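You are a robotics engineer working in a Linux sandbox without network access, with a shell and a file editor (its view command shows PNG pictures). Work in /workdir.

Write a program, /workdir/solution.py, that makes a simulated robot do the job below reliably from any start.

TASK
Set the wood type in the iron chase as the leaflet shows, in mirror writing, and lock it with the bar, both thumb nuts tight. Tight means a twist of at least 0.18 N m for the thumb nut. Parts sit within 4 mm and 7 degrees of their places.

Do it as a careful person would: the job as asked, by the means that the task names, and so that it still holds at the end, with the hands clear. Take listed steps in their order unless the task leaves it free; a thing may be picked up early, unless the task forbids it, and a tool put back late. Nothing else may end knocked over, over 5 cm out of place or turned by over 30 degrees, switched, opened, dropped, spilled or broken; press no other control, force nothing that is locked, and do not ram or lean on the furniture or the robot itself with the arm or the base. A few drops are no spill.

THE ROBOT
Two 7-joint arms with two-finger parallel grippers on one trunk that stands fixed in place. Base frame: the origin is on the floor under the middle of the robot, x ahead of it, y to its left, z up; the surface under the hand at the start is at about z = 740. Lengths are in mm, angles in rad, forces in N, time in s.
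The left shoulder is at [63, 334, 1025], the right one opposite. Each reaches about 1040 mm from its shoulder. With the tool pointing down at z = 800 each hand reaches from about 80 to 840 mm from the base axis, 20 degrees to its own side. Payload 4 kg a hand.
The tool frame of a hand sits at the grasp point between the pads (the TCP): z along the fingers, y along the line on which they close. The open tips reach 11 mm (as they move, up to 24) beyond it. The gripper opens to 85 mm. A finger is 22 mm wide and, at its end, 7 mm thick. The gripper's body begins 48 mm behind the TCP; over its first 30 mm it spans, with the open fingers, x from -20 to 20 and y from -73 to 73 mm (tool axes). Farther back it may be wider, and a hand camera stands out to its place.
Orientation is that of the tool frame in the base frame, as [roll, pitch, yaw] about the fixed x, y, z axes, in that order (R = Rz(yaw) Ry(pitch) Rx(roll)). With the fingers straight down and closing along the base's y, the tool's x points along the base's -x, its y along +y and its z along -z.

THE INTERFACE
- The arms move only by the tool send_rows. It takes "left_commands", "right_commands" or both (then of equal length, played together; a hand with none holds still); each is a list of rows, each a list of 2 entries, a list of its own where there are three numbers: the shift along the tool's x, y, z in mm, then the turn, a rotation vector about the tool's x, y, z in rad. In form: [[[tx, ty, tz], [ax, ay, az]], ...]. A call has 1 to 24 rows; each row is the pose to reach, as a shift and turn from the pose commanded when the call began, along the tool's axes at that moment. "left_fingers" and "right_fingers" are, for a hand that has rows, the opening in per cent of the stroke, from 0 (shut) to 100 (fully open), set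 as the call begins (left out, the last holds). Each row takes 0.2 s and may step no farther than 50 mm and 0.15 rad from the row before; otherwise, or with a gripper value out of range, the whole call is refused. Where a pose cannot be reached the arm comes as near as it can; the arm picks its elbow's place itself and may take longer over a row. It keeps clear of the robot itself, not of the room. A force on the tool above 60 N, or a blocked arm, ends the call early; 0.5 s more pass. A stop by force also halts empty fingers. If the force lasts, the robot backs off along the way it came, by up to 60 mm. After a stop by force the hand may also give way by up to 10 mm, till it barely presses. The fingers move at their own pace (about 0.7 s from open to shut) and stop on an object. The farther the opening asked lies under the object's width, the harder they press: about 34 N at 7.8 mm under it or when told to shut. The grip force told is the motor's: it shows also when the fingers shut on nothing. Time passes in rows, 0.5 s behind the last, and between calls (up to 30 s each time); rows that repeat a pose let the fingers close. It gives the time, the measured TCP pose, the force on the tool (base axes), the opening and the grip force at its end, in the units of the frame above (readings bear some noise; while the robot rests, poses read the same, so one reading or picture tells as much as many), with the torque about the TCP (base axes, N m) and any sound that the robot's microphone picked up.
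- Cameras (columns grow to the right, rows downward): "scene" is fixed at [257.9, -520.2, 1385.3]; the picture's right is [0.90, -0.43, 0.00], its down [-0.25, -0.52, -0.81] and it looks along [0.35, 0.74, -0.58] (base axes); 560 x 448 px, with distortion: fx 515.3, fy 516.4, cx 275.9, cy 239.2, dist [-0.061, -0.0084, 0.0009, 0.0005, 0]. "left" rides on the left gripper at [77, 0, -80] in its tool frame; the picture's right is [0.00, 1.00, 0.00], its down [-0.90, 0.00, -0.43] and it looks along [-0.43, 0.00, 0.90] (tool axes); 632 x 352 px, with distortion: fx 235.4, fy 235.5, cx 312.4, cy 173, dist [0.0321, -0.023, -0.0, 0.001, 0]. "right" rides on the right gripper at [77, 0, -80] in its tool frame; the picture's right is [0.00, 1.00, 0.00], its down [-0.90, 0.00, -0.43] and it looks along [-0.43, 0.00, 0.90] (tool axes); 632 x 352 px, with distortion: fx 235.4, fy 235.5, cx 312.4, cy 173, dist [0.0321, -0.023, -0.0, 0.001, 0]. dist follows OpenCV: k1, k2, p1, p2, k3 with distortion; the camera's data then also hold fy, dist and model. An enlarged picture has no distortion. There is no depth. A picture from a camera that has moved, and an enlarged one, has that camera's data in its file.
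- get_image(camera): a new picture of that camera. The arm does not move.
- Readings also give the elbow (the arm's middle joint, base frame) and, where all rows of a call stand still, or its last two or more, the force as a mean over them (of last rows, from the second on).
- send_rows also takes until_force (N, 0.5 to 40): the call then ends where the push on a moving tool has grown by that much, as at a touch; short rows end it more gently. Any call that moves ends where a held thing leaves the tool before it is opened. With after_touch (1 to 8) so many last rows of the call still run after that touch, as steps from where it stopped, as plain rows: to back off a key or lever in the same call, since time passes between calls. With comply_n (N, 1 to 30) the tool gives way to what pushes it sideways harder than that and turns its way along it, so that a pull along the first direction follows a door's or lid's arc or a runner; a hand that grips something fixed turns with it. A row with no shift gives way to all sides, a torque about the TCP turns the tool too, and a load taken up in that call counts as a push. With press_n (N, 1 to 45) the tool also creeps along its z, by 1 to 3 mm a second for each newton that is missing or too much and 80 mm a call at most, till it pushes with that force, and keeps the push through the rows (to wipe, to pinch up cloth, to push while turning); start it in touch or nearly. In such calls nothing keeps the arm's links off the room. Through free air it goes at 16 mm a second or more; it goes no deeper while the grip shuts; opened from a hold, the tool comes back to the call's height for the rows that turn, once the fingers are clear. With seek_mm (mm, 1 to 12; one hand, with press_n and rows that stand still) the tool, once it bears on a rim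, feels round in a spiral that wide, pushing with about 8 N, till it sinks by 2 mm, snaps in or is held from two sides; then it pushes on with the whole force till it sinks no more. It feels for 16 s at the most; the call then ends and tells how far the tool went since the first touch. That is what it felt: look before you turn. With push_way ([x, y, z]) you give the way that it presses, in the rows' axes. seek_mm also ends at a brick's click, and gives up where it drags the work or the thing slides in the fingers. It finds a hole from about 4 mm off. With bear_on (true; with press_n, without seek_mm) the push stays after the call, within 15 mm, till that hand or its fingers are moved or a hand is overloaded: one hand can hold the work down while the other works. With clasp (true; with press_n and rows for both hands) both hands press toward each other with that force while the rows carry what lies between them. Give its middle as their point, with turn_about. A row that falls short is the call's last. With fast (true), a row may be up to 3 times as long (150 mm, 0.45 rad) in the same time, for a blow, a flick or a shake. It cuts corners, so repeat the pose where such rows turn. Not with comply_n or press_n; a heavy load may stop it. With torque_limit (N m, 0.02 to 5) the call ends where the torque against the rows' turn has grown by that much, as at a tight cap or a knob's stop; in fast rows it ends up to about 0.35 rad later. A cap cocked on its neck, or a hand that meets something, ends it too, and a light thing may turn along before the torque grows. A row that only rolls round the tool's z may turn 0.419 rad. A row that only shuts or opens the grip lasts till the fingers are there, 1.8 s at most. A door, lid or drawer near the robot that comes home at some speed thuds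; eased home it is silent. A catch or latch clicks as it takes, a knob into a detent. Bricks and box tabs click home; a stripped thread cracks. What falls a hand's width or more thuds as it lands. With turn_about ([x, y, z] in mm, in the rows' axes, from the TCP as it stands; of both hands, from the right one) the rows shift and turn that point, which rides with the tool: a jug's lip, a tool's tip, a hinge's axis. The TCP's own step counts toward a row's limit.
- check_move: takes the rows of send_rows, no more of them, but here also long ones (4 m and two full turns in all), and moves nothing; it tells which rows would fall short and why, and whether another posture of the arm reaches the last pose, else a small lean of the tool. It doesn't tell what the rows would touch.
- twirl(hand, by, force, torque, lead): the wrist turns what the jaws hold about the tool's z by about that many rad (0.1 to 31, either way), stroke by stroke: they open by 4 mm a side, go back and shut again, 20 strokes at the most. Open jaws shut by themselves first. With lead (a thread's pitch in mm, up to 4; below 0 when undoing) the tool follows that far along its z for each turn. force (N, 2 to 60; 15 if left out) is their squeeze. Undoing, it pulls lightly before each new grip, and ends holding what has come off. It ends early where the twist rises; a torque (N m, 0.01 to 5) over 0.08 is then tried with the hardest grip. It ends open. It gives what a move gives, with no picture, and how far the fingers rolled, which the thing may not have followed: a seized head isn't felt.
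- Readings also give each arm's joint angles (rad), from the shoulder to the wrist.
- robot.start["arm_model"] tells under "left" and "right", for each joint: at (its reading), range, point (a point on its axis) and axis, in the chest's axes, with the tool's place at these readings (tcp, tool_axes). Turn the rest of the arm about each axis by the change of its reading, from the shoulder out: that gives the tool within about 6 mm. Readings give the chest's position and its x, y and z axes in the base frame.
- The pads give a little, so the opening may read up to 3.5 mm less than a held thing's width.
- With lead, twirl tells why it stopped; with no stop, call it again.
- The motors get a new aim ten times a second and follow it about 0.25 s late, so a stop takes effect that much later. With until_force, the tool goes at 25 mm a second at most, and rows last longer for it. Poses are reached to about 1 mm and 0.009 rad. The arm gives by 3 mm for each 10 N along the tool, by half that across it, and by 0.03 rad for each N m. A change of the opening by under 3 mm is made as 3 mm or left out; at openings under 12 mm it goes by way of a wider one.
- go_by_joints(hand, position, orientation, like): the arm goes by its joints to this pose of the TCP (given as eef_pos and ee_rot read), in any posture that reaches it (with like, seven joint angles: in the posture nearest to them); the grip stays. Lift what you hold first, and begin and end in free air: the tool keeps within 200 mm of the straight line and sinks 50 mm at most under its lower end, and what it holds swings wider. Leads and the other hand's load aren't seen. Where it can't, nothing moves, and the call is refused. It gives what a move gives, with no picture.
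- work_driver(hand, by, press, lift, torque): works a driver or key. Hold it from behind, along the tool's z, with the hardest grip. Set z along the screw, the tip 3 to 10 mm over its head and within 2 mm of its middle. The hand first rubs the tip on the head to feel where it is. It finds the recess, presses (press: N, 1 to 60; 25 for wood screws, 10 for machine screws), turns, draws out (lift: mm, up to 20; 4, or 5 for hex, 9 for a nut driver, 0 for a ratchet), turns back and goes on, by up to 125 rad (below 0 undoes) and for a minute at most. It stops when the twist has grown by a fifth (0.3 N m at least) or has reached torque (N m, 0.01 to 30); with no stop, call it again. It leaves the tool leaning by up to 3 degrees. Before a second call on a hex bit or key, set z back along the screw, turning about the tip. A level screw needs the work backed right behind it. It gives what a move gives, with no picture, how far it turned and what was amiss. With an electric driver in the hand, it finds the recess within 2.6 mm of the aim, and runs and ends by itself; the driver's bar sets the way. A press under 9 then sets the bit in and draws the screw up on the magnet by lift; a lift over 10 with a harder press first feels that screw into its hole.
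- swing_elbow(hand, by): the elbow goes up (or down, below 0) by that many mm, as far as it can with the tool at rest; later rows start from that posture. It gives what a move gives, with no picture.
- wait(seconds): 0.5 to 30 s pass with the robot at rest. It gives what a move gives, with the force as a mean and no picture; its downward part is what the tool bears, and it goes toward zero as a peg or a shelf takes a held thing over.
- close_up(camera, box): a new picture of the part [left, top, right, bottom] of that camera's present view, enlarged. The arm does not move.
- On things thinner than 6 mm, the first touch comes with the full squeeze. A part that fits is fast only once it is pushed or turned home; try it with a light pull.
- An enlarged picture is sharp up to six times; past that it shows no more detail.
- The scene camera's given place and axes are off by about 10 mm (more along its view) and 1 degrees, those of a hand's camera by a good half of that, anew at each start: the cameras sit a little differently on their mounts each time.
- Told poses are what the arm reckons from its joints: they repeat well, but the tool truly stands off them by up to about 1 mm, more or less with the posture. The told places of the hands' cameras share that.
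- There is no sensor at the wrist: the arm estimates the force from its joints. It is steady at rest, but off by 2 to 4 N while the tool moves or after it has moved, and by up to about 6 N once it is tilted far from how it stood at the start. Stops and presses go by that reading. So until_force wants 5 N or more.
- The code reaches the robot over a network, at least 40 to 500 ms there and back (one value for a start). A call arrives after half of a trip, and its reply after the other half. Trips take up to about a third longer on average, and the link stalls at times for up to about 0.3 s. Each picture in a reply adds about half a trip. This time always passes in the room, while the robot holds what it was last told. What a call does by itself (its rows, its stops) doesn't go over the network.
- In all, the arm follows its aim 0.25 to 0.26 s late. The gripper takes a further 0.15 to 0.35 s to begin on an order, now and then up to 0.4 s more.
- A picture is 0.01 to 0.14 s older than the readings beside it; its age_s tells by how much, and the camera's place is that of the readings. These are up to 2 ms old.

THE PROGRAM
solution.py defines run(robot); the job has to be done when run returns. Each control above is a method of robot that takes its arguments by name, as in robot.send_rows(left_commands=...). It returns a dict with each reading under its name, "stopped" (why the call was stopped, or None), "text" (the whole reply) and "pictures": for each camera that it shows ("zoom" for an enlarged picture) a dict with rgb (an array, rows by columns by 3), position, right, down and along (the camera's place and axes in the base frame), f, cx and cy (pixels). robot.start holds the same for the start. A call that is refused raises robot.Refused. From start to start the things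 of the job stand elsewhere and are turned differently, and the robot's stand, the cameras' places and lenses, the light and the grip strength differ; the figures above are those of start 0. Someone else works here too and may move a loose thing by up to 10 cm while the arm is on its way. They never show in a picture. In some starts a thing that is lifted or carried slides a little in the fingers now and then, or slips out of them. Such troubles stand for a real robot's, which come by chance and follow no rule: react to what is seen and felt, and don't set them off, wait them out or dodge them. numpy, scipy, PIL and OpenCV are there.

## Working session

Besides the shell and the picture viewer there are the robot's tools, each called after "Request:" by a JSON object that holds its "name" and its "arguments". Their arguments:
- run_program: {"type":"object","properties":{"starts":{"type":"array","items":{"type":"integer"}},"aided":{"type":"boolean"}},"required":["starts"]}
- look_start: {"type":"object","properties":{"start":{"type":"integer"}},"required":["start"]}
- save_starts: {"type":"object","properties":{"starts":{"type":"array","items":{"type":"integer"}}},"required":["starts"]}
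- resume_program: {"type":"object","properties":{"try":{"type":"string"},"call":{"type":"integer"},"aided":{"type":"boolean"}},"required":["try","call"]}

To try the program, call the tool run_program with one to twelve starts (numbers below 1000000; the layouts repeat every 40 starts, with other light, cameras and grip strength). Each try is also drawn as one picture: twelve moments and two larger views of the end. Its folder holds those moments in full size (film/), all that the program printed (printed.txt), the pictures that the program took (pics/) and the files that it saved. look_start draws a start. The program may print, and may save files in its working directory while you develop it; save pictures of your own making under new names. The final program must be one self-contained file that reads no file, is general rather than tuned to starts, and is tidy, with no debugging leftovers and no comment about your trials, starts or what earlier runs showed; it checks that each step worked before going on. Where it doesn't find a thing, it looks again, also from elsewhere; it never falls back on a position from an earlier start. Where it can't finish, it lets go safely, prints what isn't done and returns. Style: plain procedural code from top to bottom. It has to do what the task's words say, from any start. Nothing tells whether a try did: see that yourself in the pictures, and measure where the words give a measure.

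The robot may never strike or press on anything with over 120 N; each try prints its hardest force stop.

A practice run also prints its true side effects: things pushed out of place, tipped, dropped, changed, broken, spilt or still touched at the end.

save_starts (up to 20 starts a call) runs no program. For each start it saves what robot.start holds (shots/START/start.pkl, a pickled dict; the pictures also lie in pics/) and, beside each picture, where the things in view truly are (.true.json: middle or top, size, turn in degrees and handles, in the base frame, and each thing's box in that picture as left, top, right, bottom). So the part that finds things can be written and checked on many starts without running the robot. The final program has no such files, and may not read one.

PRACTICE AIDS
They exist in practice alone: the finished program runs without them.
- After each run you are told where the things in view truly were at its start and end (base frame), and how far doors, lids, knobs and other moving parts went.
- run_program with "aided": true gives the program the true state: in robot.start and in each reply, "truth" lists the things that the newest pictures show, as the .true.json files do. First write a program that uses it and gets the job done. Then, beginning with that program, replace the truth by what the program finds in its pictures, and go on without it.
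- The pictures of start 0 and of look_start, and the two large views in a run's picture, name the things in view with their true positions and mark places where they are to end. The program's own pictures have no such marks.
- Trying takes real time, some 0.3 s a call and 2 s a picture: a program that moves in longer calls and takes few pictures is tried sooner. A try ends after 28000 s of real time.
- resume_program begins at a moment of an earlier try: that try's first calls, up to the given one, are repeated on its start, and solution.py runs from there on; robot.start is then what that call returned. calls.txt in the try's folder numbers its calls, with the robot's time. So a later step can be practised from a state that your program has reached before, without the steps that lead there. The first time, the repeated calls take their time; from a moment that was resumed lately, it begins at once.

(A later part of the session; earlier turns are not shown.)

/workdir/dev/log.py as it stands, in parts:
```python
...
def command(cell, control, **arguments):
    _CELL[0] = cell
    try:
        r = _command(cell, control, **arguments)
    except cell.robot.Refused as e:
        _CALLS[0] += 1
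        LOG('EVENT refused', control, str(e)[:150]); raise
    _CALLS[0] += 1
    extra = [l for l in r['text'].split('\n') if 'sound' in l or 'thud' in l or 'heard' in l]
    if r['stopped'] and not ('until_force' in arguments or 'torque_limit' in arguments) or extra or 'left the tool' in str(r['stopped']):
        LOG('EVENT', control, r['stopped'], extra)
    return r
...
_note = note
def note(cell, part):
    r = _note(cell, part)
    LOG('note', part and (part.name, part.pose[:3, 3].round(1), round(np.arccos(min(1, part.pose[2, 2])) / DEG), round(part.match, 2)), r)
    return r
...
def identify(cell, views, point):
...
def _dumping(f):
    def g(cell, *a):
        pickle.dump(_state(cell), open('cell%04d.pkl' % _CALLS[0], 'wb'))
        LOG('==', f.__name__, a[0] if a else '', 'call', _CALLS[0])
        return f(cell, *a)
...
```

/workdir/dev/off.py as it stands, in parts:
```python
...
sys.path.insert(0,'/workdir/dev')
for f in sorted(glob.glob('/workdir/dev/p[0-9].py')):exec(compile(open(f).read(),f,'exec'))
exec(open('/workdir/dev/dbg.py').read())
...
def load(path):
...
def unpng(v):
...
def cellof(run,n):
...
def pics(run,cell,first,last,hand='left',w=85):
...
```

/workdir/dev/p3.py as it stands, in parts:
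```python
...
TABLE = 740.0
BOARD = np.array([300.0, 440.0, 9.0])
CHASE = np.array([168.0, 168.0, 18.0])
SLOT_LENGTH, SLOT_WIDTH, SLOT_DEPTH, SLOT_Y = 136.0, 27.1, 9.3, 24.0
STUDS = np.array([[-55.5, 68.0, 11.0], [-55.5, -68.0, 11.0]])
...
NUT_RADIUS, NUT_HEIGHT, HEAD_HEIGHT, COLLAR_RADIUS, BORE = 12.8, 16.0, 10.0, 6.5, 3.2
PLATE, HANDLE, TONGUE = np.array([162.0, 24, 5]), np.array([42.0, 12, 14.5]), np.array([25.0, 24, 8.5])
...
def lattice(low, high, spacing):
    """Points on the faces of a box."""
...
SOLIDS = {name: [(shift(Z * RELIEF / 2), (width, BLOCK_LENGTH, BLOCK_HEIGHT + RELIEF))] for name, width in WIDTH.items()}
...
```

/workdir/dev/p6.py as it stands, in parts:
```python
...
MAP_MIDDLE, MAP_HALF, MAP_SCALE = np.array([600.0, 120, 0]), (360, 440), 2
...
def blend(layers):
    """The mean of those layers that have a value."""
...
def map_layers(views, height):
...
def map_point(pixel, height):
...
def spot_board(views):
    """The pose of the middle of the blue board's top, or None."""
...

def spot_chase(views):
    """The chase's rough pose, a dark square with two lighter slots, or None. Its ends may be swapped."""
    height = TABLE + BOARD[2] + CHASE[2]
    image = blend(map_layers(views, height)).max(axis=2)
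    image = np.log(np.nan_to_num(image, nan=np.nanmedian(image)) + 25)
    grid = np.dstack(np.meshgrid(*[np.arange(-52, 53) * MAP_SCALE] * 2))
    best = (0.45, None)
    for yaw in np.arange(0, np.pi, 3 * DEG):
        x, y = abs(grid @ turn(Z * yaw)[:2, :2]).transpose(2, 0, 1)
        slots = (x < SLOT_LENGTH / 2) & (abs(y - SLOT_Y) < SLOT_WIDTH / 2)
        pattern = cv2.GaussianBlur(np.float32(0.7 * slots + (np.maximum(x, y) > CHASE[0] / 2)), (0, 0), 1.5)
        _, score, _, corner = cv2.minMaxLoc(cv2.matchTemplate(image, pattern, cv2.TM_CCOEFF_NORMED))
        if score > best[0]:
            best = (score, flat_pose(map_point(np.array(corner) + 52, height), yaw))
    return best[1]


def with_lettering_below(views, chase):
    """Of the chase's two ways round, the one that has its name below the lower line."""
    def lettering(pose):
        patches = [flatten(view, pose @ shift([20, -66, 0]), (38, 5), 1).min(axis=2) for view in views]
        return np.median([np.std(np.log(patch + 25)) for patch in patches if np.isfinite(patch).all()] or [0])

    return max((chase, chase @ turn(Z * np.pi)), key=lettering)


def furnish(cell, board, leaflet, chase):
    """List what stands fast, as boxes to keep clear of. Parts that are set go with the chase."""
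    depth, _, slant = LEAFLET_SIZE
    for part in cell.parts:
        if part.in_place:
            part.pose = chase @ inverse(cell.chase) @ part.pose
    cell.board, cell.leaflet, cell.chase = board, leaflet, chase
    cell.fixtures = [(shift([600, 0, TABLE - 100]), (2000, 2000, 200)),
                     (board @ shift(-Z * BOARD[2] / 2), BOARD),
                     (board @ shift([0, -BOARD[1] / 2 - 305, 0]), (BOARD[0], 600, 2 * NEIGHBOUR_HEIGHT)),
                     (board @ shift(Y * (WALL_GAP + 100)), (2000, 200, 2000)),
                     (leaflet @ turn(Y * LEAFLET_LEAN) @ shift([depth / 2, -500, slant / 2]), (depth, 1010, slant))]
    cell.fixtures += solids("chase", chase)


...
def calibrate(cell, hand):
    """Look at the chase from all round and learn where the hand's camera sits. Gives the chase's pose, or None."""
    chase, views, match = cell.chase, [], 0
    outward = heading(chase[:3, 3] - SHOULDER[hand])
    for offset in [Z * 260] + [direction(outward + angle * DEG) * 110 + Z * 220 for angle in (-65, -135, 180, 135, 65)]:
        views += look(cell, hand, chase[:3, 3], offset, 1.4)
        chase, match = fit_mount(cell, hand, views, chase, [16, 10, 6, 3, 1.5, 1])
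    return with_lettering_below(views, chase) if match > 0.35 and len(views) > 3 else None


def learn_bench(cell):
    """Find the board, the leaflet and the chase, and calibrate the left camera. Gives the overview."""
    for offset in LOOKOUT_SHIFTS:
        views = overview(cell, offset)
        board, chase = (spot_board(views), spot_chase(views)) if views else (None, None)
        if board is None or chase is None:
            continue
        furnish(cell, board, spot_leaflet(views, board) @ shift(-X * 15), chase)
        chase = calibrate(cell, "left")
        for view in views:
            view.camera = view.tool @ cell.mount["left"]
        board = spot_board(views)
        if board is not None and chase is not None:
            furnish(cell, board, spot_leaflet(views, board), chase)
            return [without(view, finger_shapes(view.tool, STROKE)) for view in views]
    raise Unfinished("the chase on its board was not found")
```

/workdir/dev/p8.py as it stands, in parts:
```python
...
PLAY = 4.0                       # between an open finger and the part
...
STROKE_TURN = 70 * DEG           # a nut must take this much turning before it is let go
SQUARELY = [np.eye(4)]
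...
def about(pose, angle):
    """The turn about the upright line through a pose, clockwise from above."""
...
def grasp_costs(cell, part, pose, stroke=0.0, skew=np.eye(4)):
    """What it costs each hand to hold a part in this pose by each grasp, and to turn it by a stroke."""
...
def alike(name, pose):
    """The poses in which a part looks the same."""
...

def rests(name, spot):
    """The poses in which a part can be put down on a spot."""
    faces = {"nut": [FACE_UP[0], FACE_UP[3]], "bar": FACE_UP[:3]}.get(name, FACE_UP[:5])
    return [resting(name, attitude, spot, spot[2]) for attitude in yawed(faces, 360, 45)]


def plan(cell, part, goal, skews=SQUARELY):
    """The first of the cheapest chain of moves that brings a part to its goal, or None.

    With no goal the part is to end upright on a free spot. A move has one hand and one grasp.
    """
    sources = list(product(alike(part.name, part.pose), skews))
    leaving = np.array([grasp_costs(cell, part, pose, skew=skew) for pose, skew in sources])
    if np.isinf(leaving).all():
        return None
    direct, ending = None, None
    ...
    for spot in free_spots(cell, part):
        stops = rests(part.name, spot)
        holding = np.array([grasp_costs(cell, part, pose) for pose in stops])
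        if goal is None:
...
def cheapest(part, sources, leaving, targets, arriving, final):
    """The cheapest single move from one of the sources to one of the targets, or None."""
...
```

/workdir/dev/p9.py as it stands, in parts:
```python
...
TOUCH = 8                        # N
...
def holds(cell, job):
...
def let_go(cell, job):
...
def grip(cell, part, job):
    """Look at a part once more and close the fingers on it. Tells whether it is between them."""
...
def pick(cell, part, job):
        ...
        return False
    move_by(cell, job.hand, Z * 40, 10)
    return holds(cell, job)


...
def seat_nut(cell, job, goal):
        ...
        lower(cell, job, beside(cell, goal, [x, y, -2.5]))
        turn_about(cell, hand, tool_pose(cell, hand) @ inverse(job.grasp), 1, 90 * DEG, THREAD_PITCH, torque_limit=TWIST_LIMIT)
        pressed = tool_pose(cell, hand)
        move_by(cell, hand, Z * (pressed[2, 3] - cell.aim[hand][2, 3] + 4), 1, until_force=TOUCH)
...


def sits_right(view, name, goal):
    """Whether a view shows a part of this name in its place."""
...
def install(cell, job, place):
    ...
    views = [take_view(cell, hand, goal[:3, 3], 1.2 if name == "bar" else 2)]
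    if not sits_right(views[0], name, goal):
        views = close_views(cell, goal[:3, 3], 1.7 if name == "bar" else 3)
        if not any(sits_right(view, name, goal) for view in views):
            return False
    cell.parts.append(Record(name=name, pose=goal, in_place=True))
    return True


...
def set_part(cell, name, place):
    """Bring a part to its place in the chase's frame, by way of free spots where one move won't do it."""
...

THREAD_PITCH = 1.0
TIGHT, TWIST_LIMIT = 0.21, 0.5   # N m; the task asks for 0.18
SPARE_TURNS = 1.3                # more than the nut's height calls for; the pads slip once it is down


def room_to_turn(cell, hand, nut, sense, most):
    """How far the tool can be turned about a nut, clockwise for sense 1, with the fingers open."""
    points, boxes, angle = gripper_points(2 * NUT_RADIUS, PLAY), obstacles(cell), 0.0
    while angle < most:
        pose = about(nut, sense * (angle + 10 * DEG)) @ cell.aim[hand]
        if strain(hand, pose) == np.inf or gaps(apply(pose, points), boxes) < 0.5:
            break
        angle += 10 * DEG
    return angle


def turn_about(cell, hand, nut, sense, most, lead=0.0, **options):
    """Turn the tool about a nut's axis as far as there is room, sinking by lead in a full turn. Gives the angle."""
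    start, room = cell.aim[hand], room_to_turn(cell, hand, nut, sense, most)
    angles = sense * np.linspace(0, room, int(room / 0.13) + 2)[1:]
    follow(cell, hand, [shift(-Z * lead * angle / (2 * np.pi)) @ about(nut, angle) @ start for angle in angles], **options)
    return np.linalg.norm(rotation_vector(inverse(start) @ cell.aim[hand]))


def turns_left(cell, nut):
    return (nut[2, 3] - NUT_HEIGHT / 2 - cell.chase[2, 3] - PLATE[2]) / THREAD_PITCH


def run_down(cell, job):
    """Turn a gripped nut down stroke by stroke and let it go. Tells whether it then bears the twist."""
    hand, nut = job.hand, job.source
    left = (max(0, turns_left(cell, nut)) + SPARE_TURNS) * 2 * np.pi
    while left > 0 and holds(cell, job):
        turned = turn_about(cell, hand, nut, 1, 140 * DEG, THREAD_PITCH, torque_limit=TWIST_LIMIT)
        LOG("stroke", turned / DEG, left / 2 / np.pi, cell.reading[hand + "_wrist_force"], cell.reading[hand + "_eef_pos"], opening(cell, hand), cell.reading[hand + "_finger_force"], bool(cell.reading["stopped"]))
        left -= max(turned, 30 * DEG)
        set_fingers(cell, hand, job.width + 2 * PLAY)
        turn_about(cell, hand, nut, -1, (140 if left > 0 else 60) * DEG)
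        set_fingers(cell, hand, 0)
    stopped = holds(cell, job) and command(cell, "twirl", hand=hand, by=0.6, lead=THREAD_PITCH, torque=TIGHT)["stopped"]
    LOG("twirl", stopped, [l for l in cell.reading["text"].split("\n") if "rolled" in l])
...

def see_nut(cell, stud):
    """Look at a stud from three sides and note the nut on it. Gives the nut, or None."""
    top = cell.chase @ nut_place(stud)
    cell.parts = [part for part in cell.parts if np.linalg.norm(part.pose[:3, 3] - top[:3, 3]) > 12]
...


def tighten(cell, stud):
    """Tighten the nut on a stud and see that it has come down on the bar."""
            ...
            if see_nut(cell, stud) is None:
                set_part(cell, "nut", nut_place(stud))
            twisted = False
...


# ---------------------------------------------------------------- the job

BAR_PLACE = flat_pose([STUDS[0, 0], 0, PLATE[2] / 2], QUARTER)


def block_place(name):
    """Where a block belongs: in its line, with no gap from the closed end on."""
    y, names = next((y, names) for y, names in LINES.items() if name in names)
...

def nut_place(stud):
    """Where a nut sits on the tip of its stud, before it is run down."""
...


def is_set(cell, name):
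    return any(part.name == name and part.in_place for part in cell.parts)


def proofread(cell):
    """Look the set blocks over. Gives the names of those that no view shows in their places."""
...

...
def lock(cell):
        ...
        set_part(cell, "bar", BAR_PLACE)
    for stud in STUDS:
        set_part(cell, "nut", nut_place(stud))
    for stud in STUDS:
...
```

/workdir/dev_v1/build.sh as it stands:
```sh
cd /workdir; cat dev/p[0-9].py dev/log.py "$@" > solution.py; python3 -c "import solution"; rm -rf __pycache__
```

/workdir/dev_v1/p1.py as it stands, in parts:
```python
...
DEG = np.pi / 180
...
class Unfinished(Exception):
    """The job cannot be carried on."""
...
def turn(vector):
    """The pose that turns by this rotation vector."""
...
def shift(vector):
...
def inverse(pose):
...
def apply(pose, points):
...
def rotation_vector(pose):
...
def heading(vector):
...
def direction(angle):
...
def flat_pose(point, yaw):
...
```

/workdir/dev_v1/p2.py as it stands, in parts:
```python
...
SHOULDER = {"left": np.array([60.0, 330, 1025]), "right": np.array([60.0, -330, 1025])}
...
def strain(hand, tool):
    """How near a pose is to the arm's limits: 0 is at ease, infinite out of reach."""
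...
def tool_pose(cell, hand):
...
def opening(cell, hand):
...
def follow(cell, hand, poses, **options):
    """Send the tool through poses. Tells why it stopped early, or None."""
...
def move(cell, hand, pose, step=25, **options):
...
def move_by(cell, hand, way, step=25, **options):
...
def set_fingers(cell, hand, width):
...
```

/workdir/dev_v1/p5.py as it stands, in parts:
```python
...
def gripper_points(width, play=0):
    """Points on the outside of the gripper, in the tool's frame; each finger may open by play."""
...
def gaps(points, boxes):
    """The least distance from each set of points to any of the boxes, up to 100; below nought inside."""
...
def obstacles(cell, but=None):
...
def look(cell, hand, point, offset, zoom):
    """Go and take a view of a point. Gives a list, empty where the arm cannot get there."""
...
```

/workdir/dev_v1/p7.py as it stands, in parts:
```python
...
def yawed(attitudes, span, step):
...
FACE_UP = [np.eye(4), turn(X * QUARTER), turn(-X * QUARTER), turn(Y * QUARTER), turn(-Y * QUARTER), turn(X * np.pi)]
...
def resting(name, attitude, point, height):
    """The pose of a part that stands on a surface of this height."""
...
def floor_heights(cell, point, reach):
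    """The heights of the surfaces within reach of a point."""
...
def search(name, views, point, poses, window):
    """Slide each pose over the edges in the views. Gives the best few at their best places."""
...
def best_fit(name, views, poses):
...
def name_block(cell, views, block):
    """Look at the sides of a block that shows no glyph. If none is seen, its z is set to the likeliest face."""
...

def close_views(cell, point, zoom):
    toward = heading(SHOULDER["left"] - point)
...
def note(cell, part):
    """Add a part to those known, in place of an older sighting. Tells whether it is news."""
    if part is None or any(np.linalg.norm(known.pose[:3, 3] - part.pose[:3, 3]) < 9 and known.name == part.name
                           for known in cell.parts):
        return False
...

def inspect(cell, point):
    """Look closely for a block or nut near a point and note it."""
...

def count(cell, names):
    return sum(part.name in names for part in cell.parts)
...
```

View /tmp/a.png

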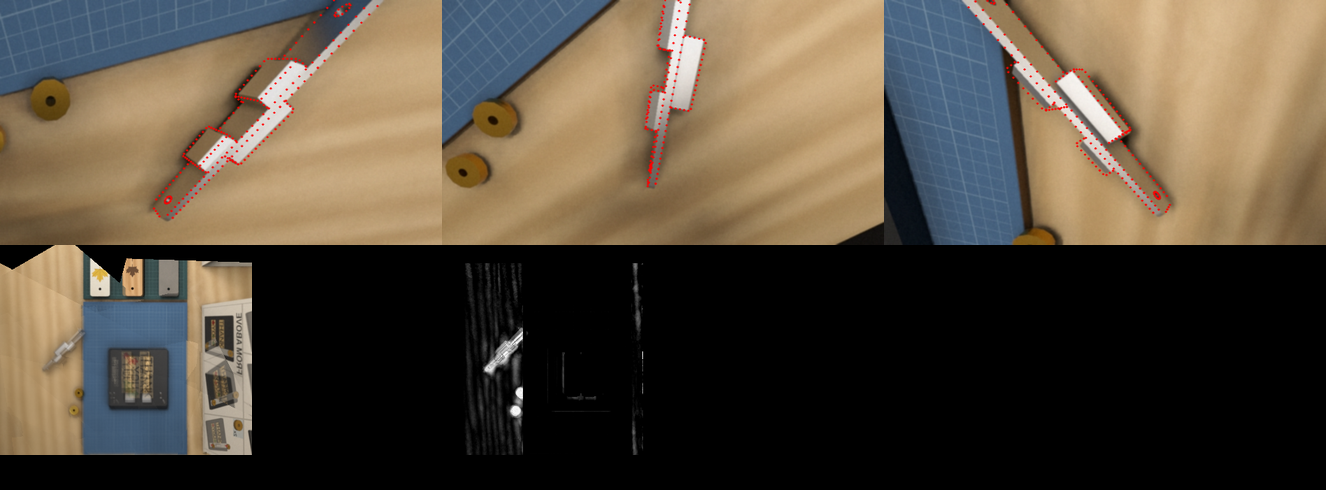

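```bash
cd /workdir; export OMP_NUM_THREADS=1; cat > dev/ed.py <<'EOF'
def sub(path, old, new):
    path = '/workdir/dev/' + path + '.py'
    s = open(path).read(); assert s.count(old) == 1, (path, s.count(old), old); open(path, 'w').write(s.replace(old, new))
def span(path, first, upto, new):
    path = '/workdir/dev/' + path + '.py'
    s = open(path).read(); a = s.index(first); b = s.index(upto, a) if upto else len(s); open(path, 'w').write(s[:a] + new + s[b:])
EOF
python3 - <<'EOF'
exec(open('/workdir/dev/ed.py').read())
span('p6', 'def spot_chase', 'def with_lettering_below', '''def spot_chase(views, barred):
    """The chase's rough pose, or None: a dark square with two lighter slots, and perhaps the bar across them."""
    height = TABLE + BOARD[2] + CHASE[2]
    image = blend(map_layers(views, height)).max(axis=2)
    image = np.log(np.nan_to_num(image, nan=np.nanmedian(image)) + 25)
    grid = np.dstack(np.meshgrid(*[np.arange(-52, 53) * MAP_SCALE] * 2))
    best = (0.45, None)
    for yaw in np.arange(0, 360 if barred else 180, 3) * DEG:
        x, y = (grid @ turn(Z * yaw)[:2, :2]).transpose(2, 0, 1)
        slots = (abs(x) < SLOT_LENGTH / 2) & (abs(abs(y) - SLOT_Y) < SLOT_WIDTH / 2)
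        light = (np.maximum(abs(x), abs(y)) > CHASE[0] / 2) | barred & (abs(x - STUDS[0, 0]) < PLATE[1] / 2)
        pattern = cv2.GaussianBlur(np.float32(np.maximum(0.7 * slots, light)), (0, 0), 1.5)
        _, score, _, corner = cv2.minMaxLoc(cv2.matchTemplate(image, pattern, cv2.TM_CCOEFF_NORMED))
        if score > best[0]:
            best = (score, flat_pose(map_point(np.array(corner) + 52, height), yaw))
    LOG("spot_chase", best[0], best[1] is not None and best[1][:3, 3])
    return best[1]


''')
sub('p6', '''        board, chase = (spot_board(views), spot_chase(views)) if views else (None, None)
''', '''        board, chase = (spot_board(views), spot_chase(views, is_set(cell, "bar"))) if views else (None, None)
''')
sub('p6', '''    return with_lettering_below(views, chase) if match > 0.35 and len(views) > 3 else None''', '''    LOG("calibrated", hand, chase[:3, 3], heading(chase[:3, 0]) / DEG, len(views), match=match)
    return with_lettering_below(views, chase) if match > 0.4 and len(views) > 3 else None''')
sub('p6', '''def furnish(''', '''def is_set(cell, name):
    return any(part.name == name and part.in_place for part in cell.parts)


def furnish(''')
sub('p9', '''def is_set(cell, name):
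    return any(part.name == name and part.in_place for part in cell.parts)


''', '')
span('p7', 'def close_views', 'def note', '''def close_views(cell, point, zoom, distance=200):
    toward = heading(SHOULDER["left"] - point)
    ways = [direction(toward - 70 * DEG) * 0.6 + Z * 0.88, Z, direction(toward + 70 * DEG) * 0.6 + Z * 0.88]
    return [view for way in ways for view in look(cell, "left", point, way * distance, zoom)]


''')
span('p7', 'def inspect(', 'def count(', '''def on_stud(cell, pose):
    return is_set(cell, "bar") and np.linalg.norm((apply(cell.chase, STUDS) - pose[:3, 3])[:, :2], axis=1).min() < 7


def inspect(cell, point):
    """Look closely for a loose block or nut near a point and note it."""
    point = np.r_[point[:2], floor_heights(cell, point, 15)[-1] + 10]
    views = close_views(cell, point, 3)
    part = identify(cell, views, point) if len(views) > 1 else None
    if part is None or on_stud(cell, part.pose):
        return False
    return note(cell, name_block(cell, views, part) if part.name == "block" else part)


def inspect_bar(cell, pose):
    """Look closely for the bar near a pose and note it."""
    point, along = np.r_[pose[:2, 3], TABLE + 18], heading(pose[:3, 0])
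    views = close_views(cell, point, 1.8, 250)
    attitudes = [turn(Z * (along + yaw * DEG)) @ turn(Y * pitch * DEG) @ turn(X * roll * DEG) for yaw, pitch, roll
                 in product(range(-9, 10, 3), range(-12, 13, 4), (0, 25, -25, 65, -65, 90, -90, 115, -115, 180))]
    poses = [resting("bar", attitude, point, height) for height in floor_heights(cell, point, 80) for attitude in attitudes]
    bar = best_fit("bar", views, search("bar", views, point, poses, 25)) if len(views) > 1 else None
    LOG("inspect_bar", bar and bar.match)
    return bar is not None and bar.match > 0.33 and note(cell, bar)


''')
sub('p7', '''    if part is None or any(np.linalg.norm(known.pose[:3, 3] - part.pose[:3, 3]) < 9 and known.name == part.name
                           for known in cell.parts):''', '''    if any(np.linalg.norm(known.pose[:3, 3] - part.pose[:3, 3]) < 9 and known.name == part.name for known in cell.parts):''')
span('p8', 'def rests(', 'def plan(', '''def rests(cell, part, spot):
    """The poses in which a part can be put down on a spot, with nothing else under it."""
    faces = {"nut": [FACE_UP[0], FACE_UP[3]], "bar": FACE_UP[:3]}.get(part.name, FACE_UP[:5])
    poses = [resting(part.name, attitude, spot, spot[2]) for attitude in yawed(faces, 360, 45)]
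    points = np.vstack([apply(middle, lattice(-np.array(size) / 2, np.array(size) / 2, 10))
                        for middle, size in SOLIDS[part.name]])
    boxes = obstacles(cell, part)[1 if spot[2] == TABLE else 2:]
    return [pose for pose in poses if gaps(apply(pose, points) * [1, 1, 0] + Z * (spot[2] + 4), boxes) > 5]


''')
sub('p8', '''        stops = rests(part.name, spot)
''', '''        stops = rests(cell, part, spot)
        if not stops:
            continue
''')
sub('p9', '''    move_by(cell, job.hand, Z * 40, 10)
    return holds(cell, job)''', '''    if move_by(cell, job.hand, Z * 10, 2.5, until_force=2 * TOUCH):
        let_go(cell, job)
        return False
    move_by(cell, job.hand, Z * 30, 10)
    return holds(cell, job)''')
sub('p9', '''        turn_about(cell, hand, tool_pose(cell, hand) @ inverse(job.grasp), 1, 90 * DEG, THREAD_PITCH, torque_limit=TWIST_LIMIT)
''', '''        tool = tool_pose(cell, hand)
        screw(cell, hand, tool @ inverse(job.grasp), shift(-Z) @ tool, 90 * DEG)
''')
span('p9', 'THREAD_PITCH = 1.0', '# ---------------------------------------------------------------- the job', '''THREAD_PITCH = 1.0
TIGHT, TWIST_LIMIT = 0.21, 0.5   # N m; the task asks for 0.18
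FULL_STROKE = 150 * DEG


def room_to_turn(cell, hand, nut, tool, most):
    """How much of a clockwise turn about a nut the tool has room for, with the fingers open."""
    points, boxes, room = gripper_points(2 * NUT_RADIUS, PLAY), obstacles(cell), 0.0
    for angle in np.linspace(0, most, 16)[1:]:
        pose = about(nut, angle) @ tool
        if strain(hand, pose) == np.inf or gaps(apply(pose, points), boxes) < 0.5:
            break
        room = angle
    return room


def circle_nut(cell, hand, nut, tool, most, lead=0.0, **options):
    """Turn the tool from a pose about a nut's axis. Gives the pose on that path where it ended, and the angle."""
    def turned(angle):
        return shift(-Z * lead * angle / (2 * np.pi)) @ about(nut, angle) @ tool

    room = room_to_turn(cell, hand, nut, tool, most)
    follow(cell, hand, [turned(angle) for angle in np.linspace(0, room, int(abs(room) / 0.13) + 2)[1:]], **options)
    angle = -rotation_vector(cell.aim[hand] @ inverse(tool))[2]
    return turned(angle), angle


def screw(cell, hand, nut, tool, most):
    return circle_nut(cell, hand, nut, tool, most, THREAD_PITCH, torque_limit=TWIST_LIMIT)


def bears_twist(cell, hand):
    """Try a nut between the open fingers with the wrist alone, which measures the twist well."""
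    stopped = command(cell, "twirl", hand=hand, by=0.35, lead=THREAD_PITCH, torque=TIGHT)["stopped"]
    LOG("twirl", stopped and stopped[:60], [l for l in cell.reading["text"].split("\\n") if "rolled" in l])
    cell.aim[hand] = tool_pose(cell, hand)
    return "torque asked" in str(stopped)


def turns_left(cell, nut):
    return (nut[2, 3] - NUT_HEIGHT / 2 - cell.chase[2, 3] - PLATE[2]) / THREAD_PITCH


def run_down(cell, job):
    """Turn a gripped nut down stroke by stroke and let it go. Tells whether it bore the twist twice running."""
    hand, nut, tool = job.hand, job.source, cell.aim[job.hand]
    left, firm = max(0, turns_left(cell, nut)), 0
    while firm < 2 and left > -1.8:
        set_fingers(cell, hand, 0)
        if not holds(cell, job):
            break
        tool, angle = screw(cell, hand, nut, tool, 20 * DEG if firm else FULL_STROKE)
        LOG("stroke", angle / DEG, left, cell.reading[hand + "_wrist_force"], cell.reading[hand + "_eef_pos"], opening(cell, hand), cell.reading[hand + "_finger_force"], bool(cell.reading["stopped"]))
        left -= max(angle, 30 * DEG) / (2 * np.pi)
        may_be_down = left < 1.2 or cell.reading["stopped"]
        set_fingers(cell, hand, job.width + 2 * PLAY)
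        tool, _ = circle_nut(cell, hand, nut, tool, -20 * DEG if firm else -FULL_STROKE)
        if may_be_down:
            firm = (firm + 1) * bears_twist(cell, hand)
            move(cell, hand, tool)
    let_go(cell, job)
    return firm == 2


def see_nut(cell, stud):
    """Look at a stud from three sides and note the nut on it. Gives the nut, or None."""
    top = cell.chase @ nut_place(stud)
    cell.parts = [part for part in cell.parts if np.linalg.norm(part.pose[:3, 3] - top[:3, 3]) > 15]
    views = close_views(cell, top[:3, 3], 3)
    if len(views) < 2:
        return None
    nut = best_fit("nut", views, search("nut", views, top[:3, 3], [shift(-Z * depth) @ top for depth in range(7)], 10))
    LOG("see_nut", nut.pose[:3, 3] - top[:3, 3], np.arccos(nut.pose[2, 2]) / DEG, match=nut.match)
    if nut.match < 0.45 or nut.pose[2, 2] < np.cos(10 * DEG) or not on_stud(cell, nut.pose):
        return None
    nut.pose, nut.in_place = shift(nut.pose[:3, 3]), True
    cell.parts.append(nut)
    return nut


def turning_job(cell, nut):
    """The hand and grasp that can turn a nut all the way down its stud, or None."""
    poses, down = alike("nut", nut.pose), shift(-Z * THREAD_PITCH * (turns_left(cell, nut.pose) + 1))
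    costs = np.array([grasp_costs(cell, nut, pose) + grasp_costs(cell, nut, down @ pose, STROKE_TURN) for pose in poses])
    return cheapest(nut, list(product(poses, SQUARELY)), costs, poses, costs, True)


def tighten(cell, stud):
    """Tighten the nut on a stud and see that it has come down on the bar."""
    twisted = False
    for _ in range(7):
        nut = see_nut(cell, stud)
        if nut is None:
            learn_bench(cell)
            if see_nut(cell, stud) is None:
                set_part(cell, "nut", nut_place(stud))
                twisted = False
        elif twisted and turns_left(cell, nut.pose) < 1.8:
            return
        else:
            job = turning_job(cell, nut)
            LOG("turning", job and (job.hand, round(float(job.cost), 1), round(np.arccos(-(job.target @ job.grasp)[2, 2]) / DEG)))
            twisted = job and grip(cell, nut, job) and run_down(cell, job)
    raise Unfinished("a thumb nut would not tighten")


''')
sub('p9', '''    if not sits_right(views[0], name, goal):
        views = close_views(cell, goal[:3, 3], 1.7 if name == "bar" else 3)
''', '''    if not sits_right(views[0], name, goal):
        if name == "nut":
            return see_nut(cell, place) is not None
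        views = close_views(cell, goal[:3, 3], 1.5 if name == "bar" else 3)
''')
s=open('/workdir/dev/p9.py').read()
s=s.replace('see_nut(cell, stud)','see_nut(cell, place)').replace('top = cell.chase @ nut_place(stud)','top = cell.chase @ place').replace('def tighten(cell, stud)','def tighten(cell, place)').replace('set_part(cell, "nut", nut_place(stud))','set_part(cell, "nut", place)').replace('for stud in STUDS:\n        set_part','for place in NUT_PLACES:\n        set_part').replace('for stud in STUDS:\n        tighten(cell, stud)','for place in NUT_PLACES:\n        tighten(cell, place)')
open('/workdir/dev/p9.py','w').write(s)
span('p9','def nut_place','def proofread','')
sub('p9','''QUARTER)


def block_place''','''QUARTER)
NUT_PLACES = [shift(stud + Z * (NUT_HEIGHT / 2 - 1)) for stud in STUDS]      # on the tips of the studs


def block_place''')
sub('log',"a[0] if a else ''","a[0] if a and isinstance(a[0], str) else ''")
sub('log',"if r['stopped'] and not ('until_force' in arguments or 'torque_limit' in arguments)","if r['stopped'] and not ('until_force' in arguments or 'torque_limit' in arguments or control == 'twirl')")
EOF
sh dev/build.sh; cat > /tmp/a.py <<'EOF'
exec(open('/workdir/dev/off.py').read())
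c=cellof('022_start8',679)
vs=pics('022_start8',c,680,716)
over,cal=vs[:9],vs[9:15]
def LOG(*a,**k):print(a)
p=spot_chase(over,True);print(p[:3,3],heading(p[:3,0])/DEG)
st,vs=pickle.load(open('/workdir/runs/022_start6/survey0453.pkl','rb'));vs=[unpng(v) for v in vs]
p=spot_chase(vs,False);print(p[:3,3],heading(p[:3,0])/DEG)
st,vs=pickle.load(open('/workdir/runs/022_start8/survey0807.pkl','rb'));vs=[unpng(v) for v in vs]
p=spot_chase(vs,True);print(p[:3,3],heading(p[:3,0])/DEG)
EOF
python3 /tmp/a.py; cat dev/t4.py | head -50
```

```text
('spot_chase', 0.726777970790863, array([634.,  58., 767.]))
[634.  58. 767.] -90.00000000000001
('spot_chase', 0.7110451459884644, array([636.,  60., 767.]))
[636.  60. 767.] 90.0
('spot_chase', 0.6931865215301514, array([610.,  36., 767.]))
[610.  36. 767.] -90.00000000000001
exec(open('/workdir/dev/off.py').read())
import json
def truth(s):
    out={}
    for f in glob.glob(f'/workdir/shots/{s}/pics/*.true.json'):
        t=json.load(open(f));t=t['things'] if isinstance(t,dict) else t
        for x in t: out[x['name']+str(x['centre'])]=x
    return list(out.values())
rng=np.random.default_rng(0)
for s in eval(sys.argv[1]):
    T=truth(s);t0=time.time()
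    ch=[t for t in T if 'chase' in t['name']][0]
    B=shift({1:[675,160,749],14:[625,160,749],26:[675,60,749],0:[623,72,749]}.get(s,[625,60,749]))
    c=Record(parts=[],hands=['left','right'])
    furnish(c,B,B@shift([150+(25 if s in(0,14) else 35 if s in (1,21) else 42),210,-9]),flat_pose(np.r_[ch['centre'][:2],767],ch['yaw']*DEG))
    for t in T:
        if not any(k in t['name'] for k in('block','thumb nut','locking')):continue
        n=tname(t);yaw=(t['yaw']+90*(n=='bar'))*DEG;p=np.array(t['centre']);A=turn(Z*yaw)
        loc=p-B[:3,3];k=np.argmax(abs(loc[:2])-BOARD[:2]/2);out=np.eye(3)[k]*np.sign(loc[k])
        if t['tilt']>80:A=A@(FACE_UP[1+rng.integers(2)] if n=='bar' or p[2]>752.5 else FACE_UP[3+rng.integers(2)])
        elif n=='bar':A=A@turn(Y*t['tilt']*DEG*np.sign(A[:3,0]@out));p=p-A[:3,2]*3
        else:A=turn(np.cross(Z,out)*t['tilt']*DEG)@A;p=p-A[:3,2]*0.8*(n!='nut')
        c.parts.append(Record(name=n,pose=shift(p)@A,in_place=False))
    line_=[]
    jobs=[(n,block_goal(c,n)) for l in LINES.values() for n in l]+[('bar',bar_goal(c))]+[('nut',nut_goal(c,st)) for st in STUDS]
    for n,g in jobs:
        part=[p for p in c.parts if p.name==n and not p.in_place][0];txt=n[:2]+':'
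        for k in range(5):
            m=plan(c,part,g)
            if m is None:m=plan(c,part,g,ASKEW);txt+='skew'
            if m is None:txt+='NONE';part.pose=g;break
            ti=[round(np.arccos(min(1,-(q@m.grasp)[2,2]))/DEG) for q in(m.source,m.target)]
            txt+=('R' if m.hand=='right' else '')+(f'{ti[0]}/{ti[1]}' if max(ti)>22 else '')+('(%.0f)'%m.cost if m.cost>7 else '')+('' if m.final else '>')
            part.pose=m.target
            if m.final:break
        part.in_place=True;line_.append(txt)
    print(s,' '.join(l for l in line_ if not l.endswith(':')),round(time.time()-t0),flush=True)
    if len(sys.argv)>2:
        print([(t['name'],t['centre'],t['yaw']) for t in T if 'letter u' in t['name'] or 'chase' in t['name']])
        u=[t for t in T if 'letter u' in t['name']][0]
        print([(t['name'],t['centre'],t['yaw']) for t in T if np.linalg.norm(np.subtract(t['centre'],u['centre']))<100])
```

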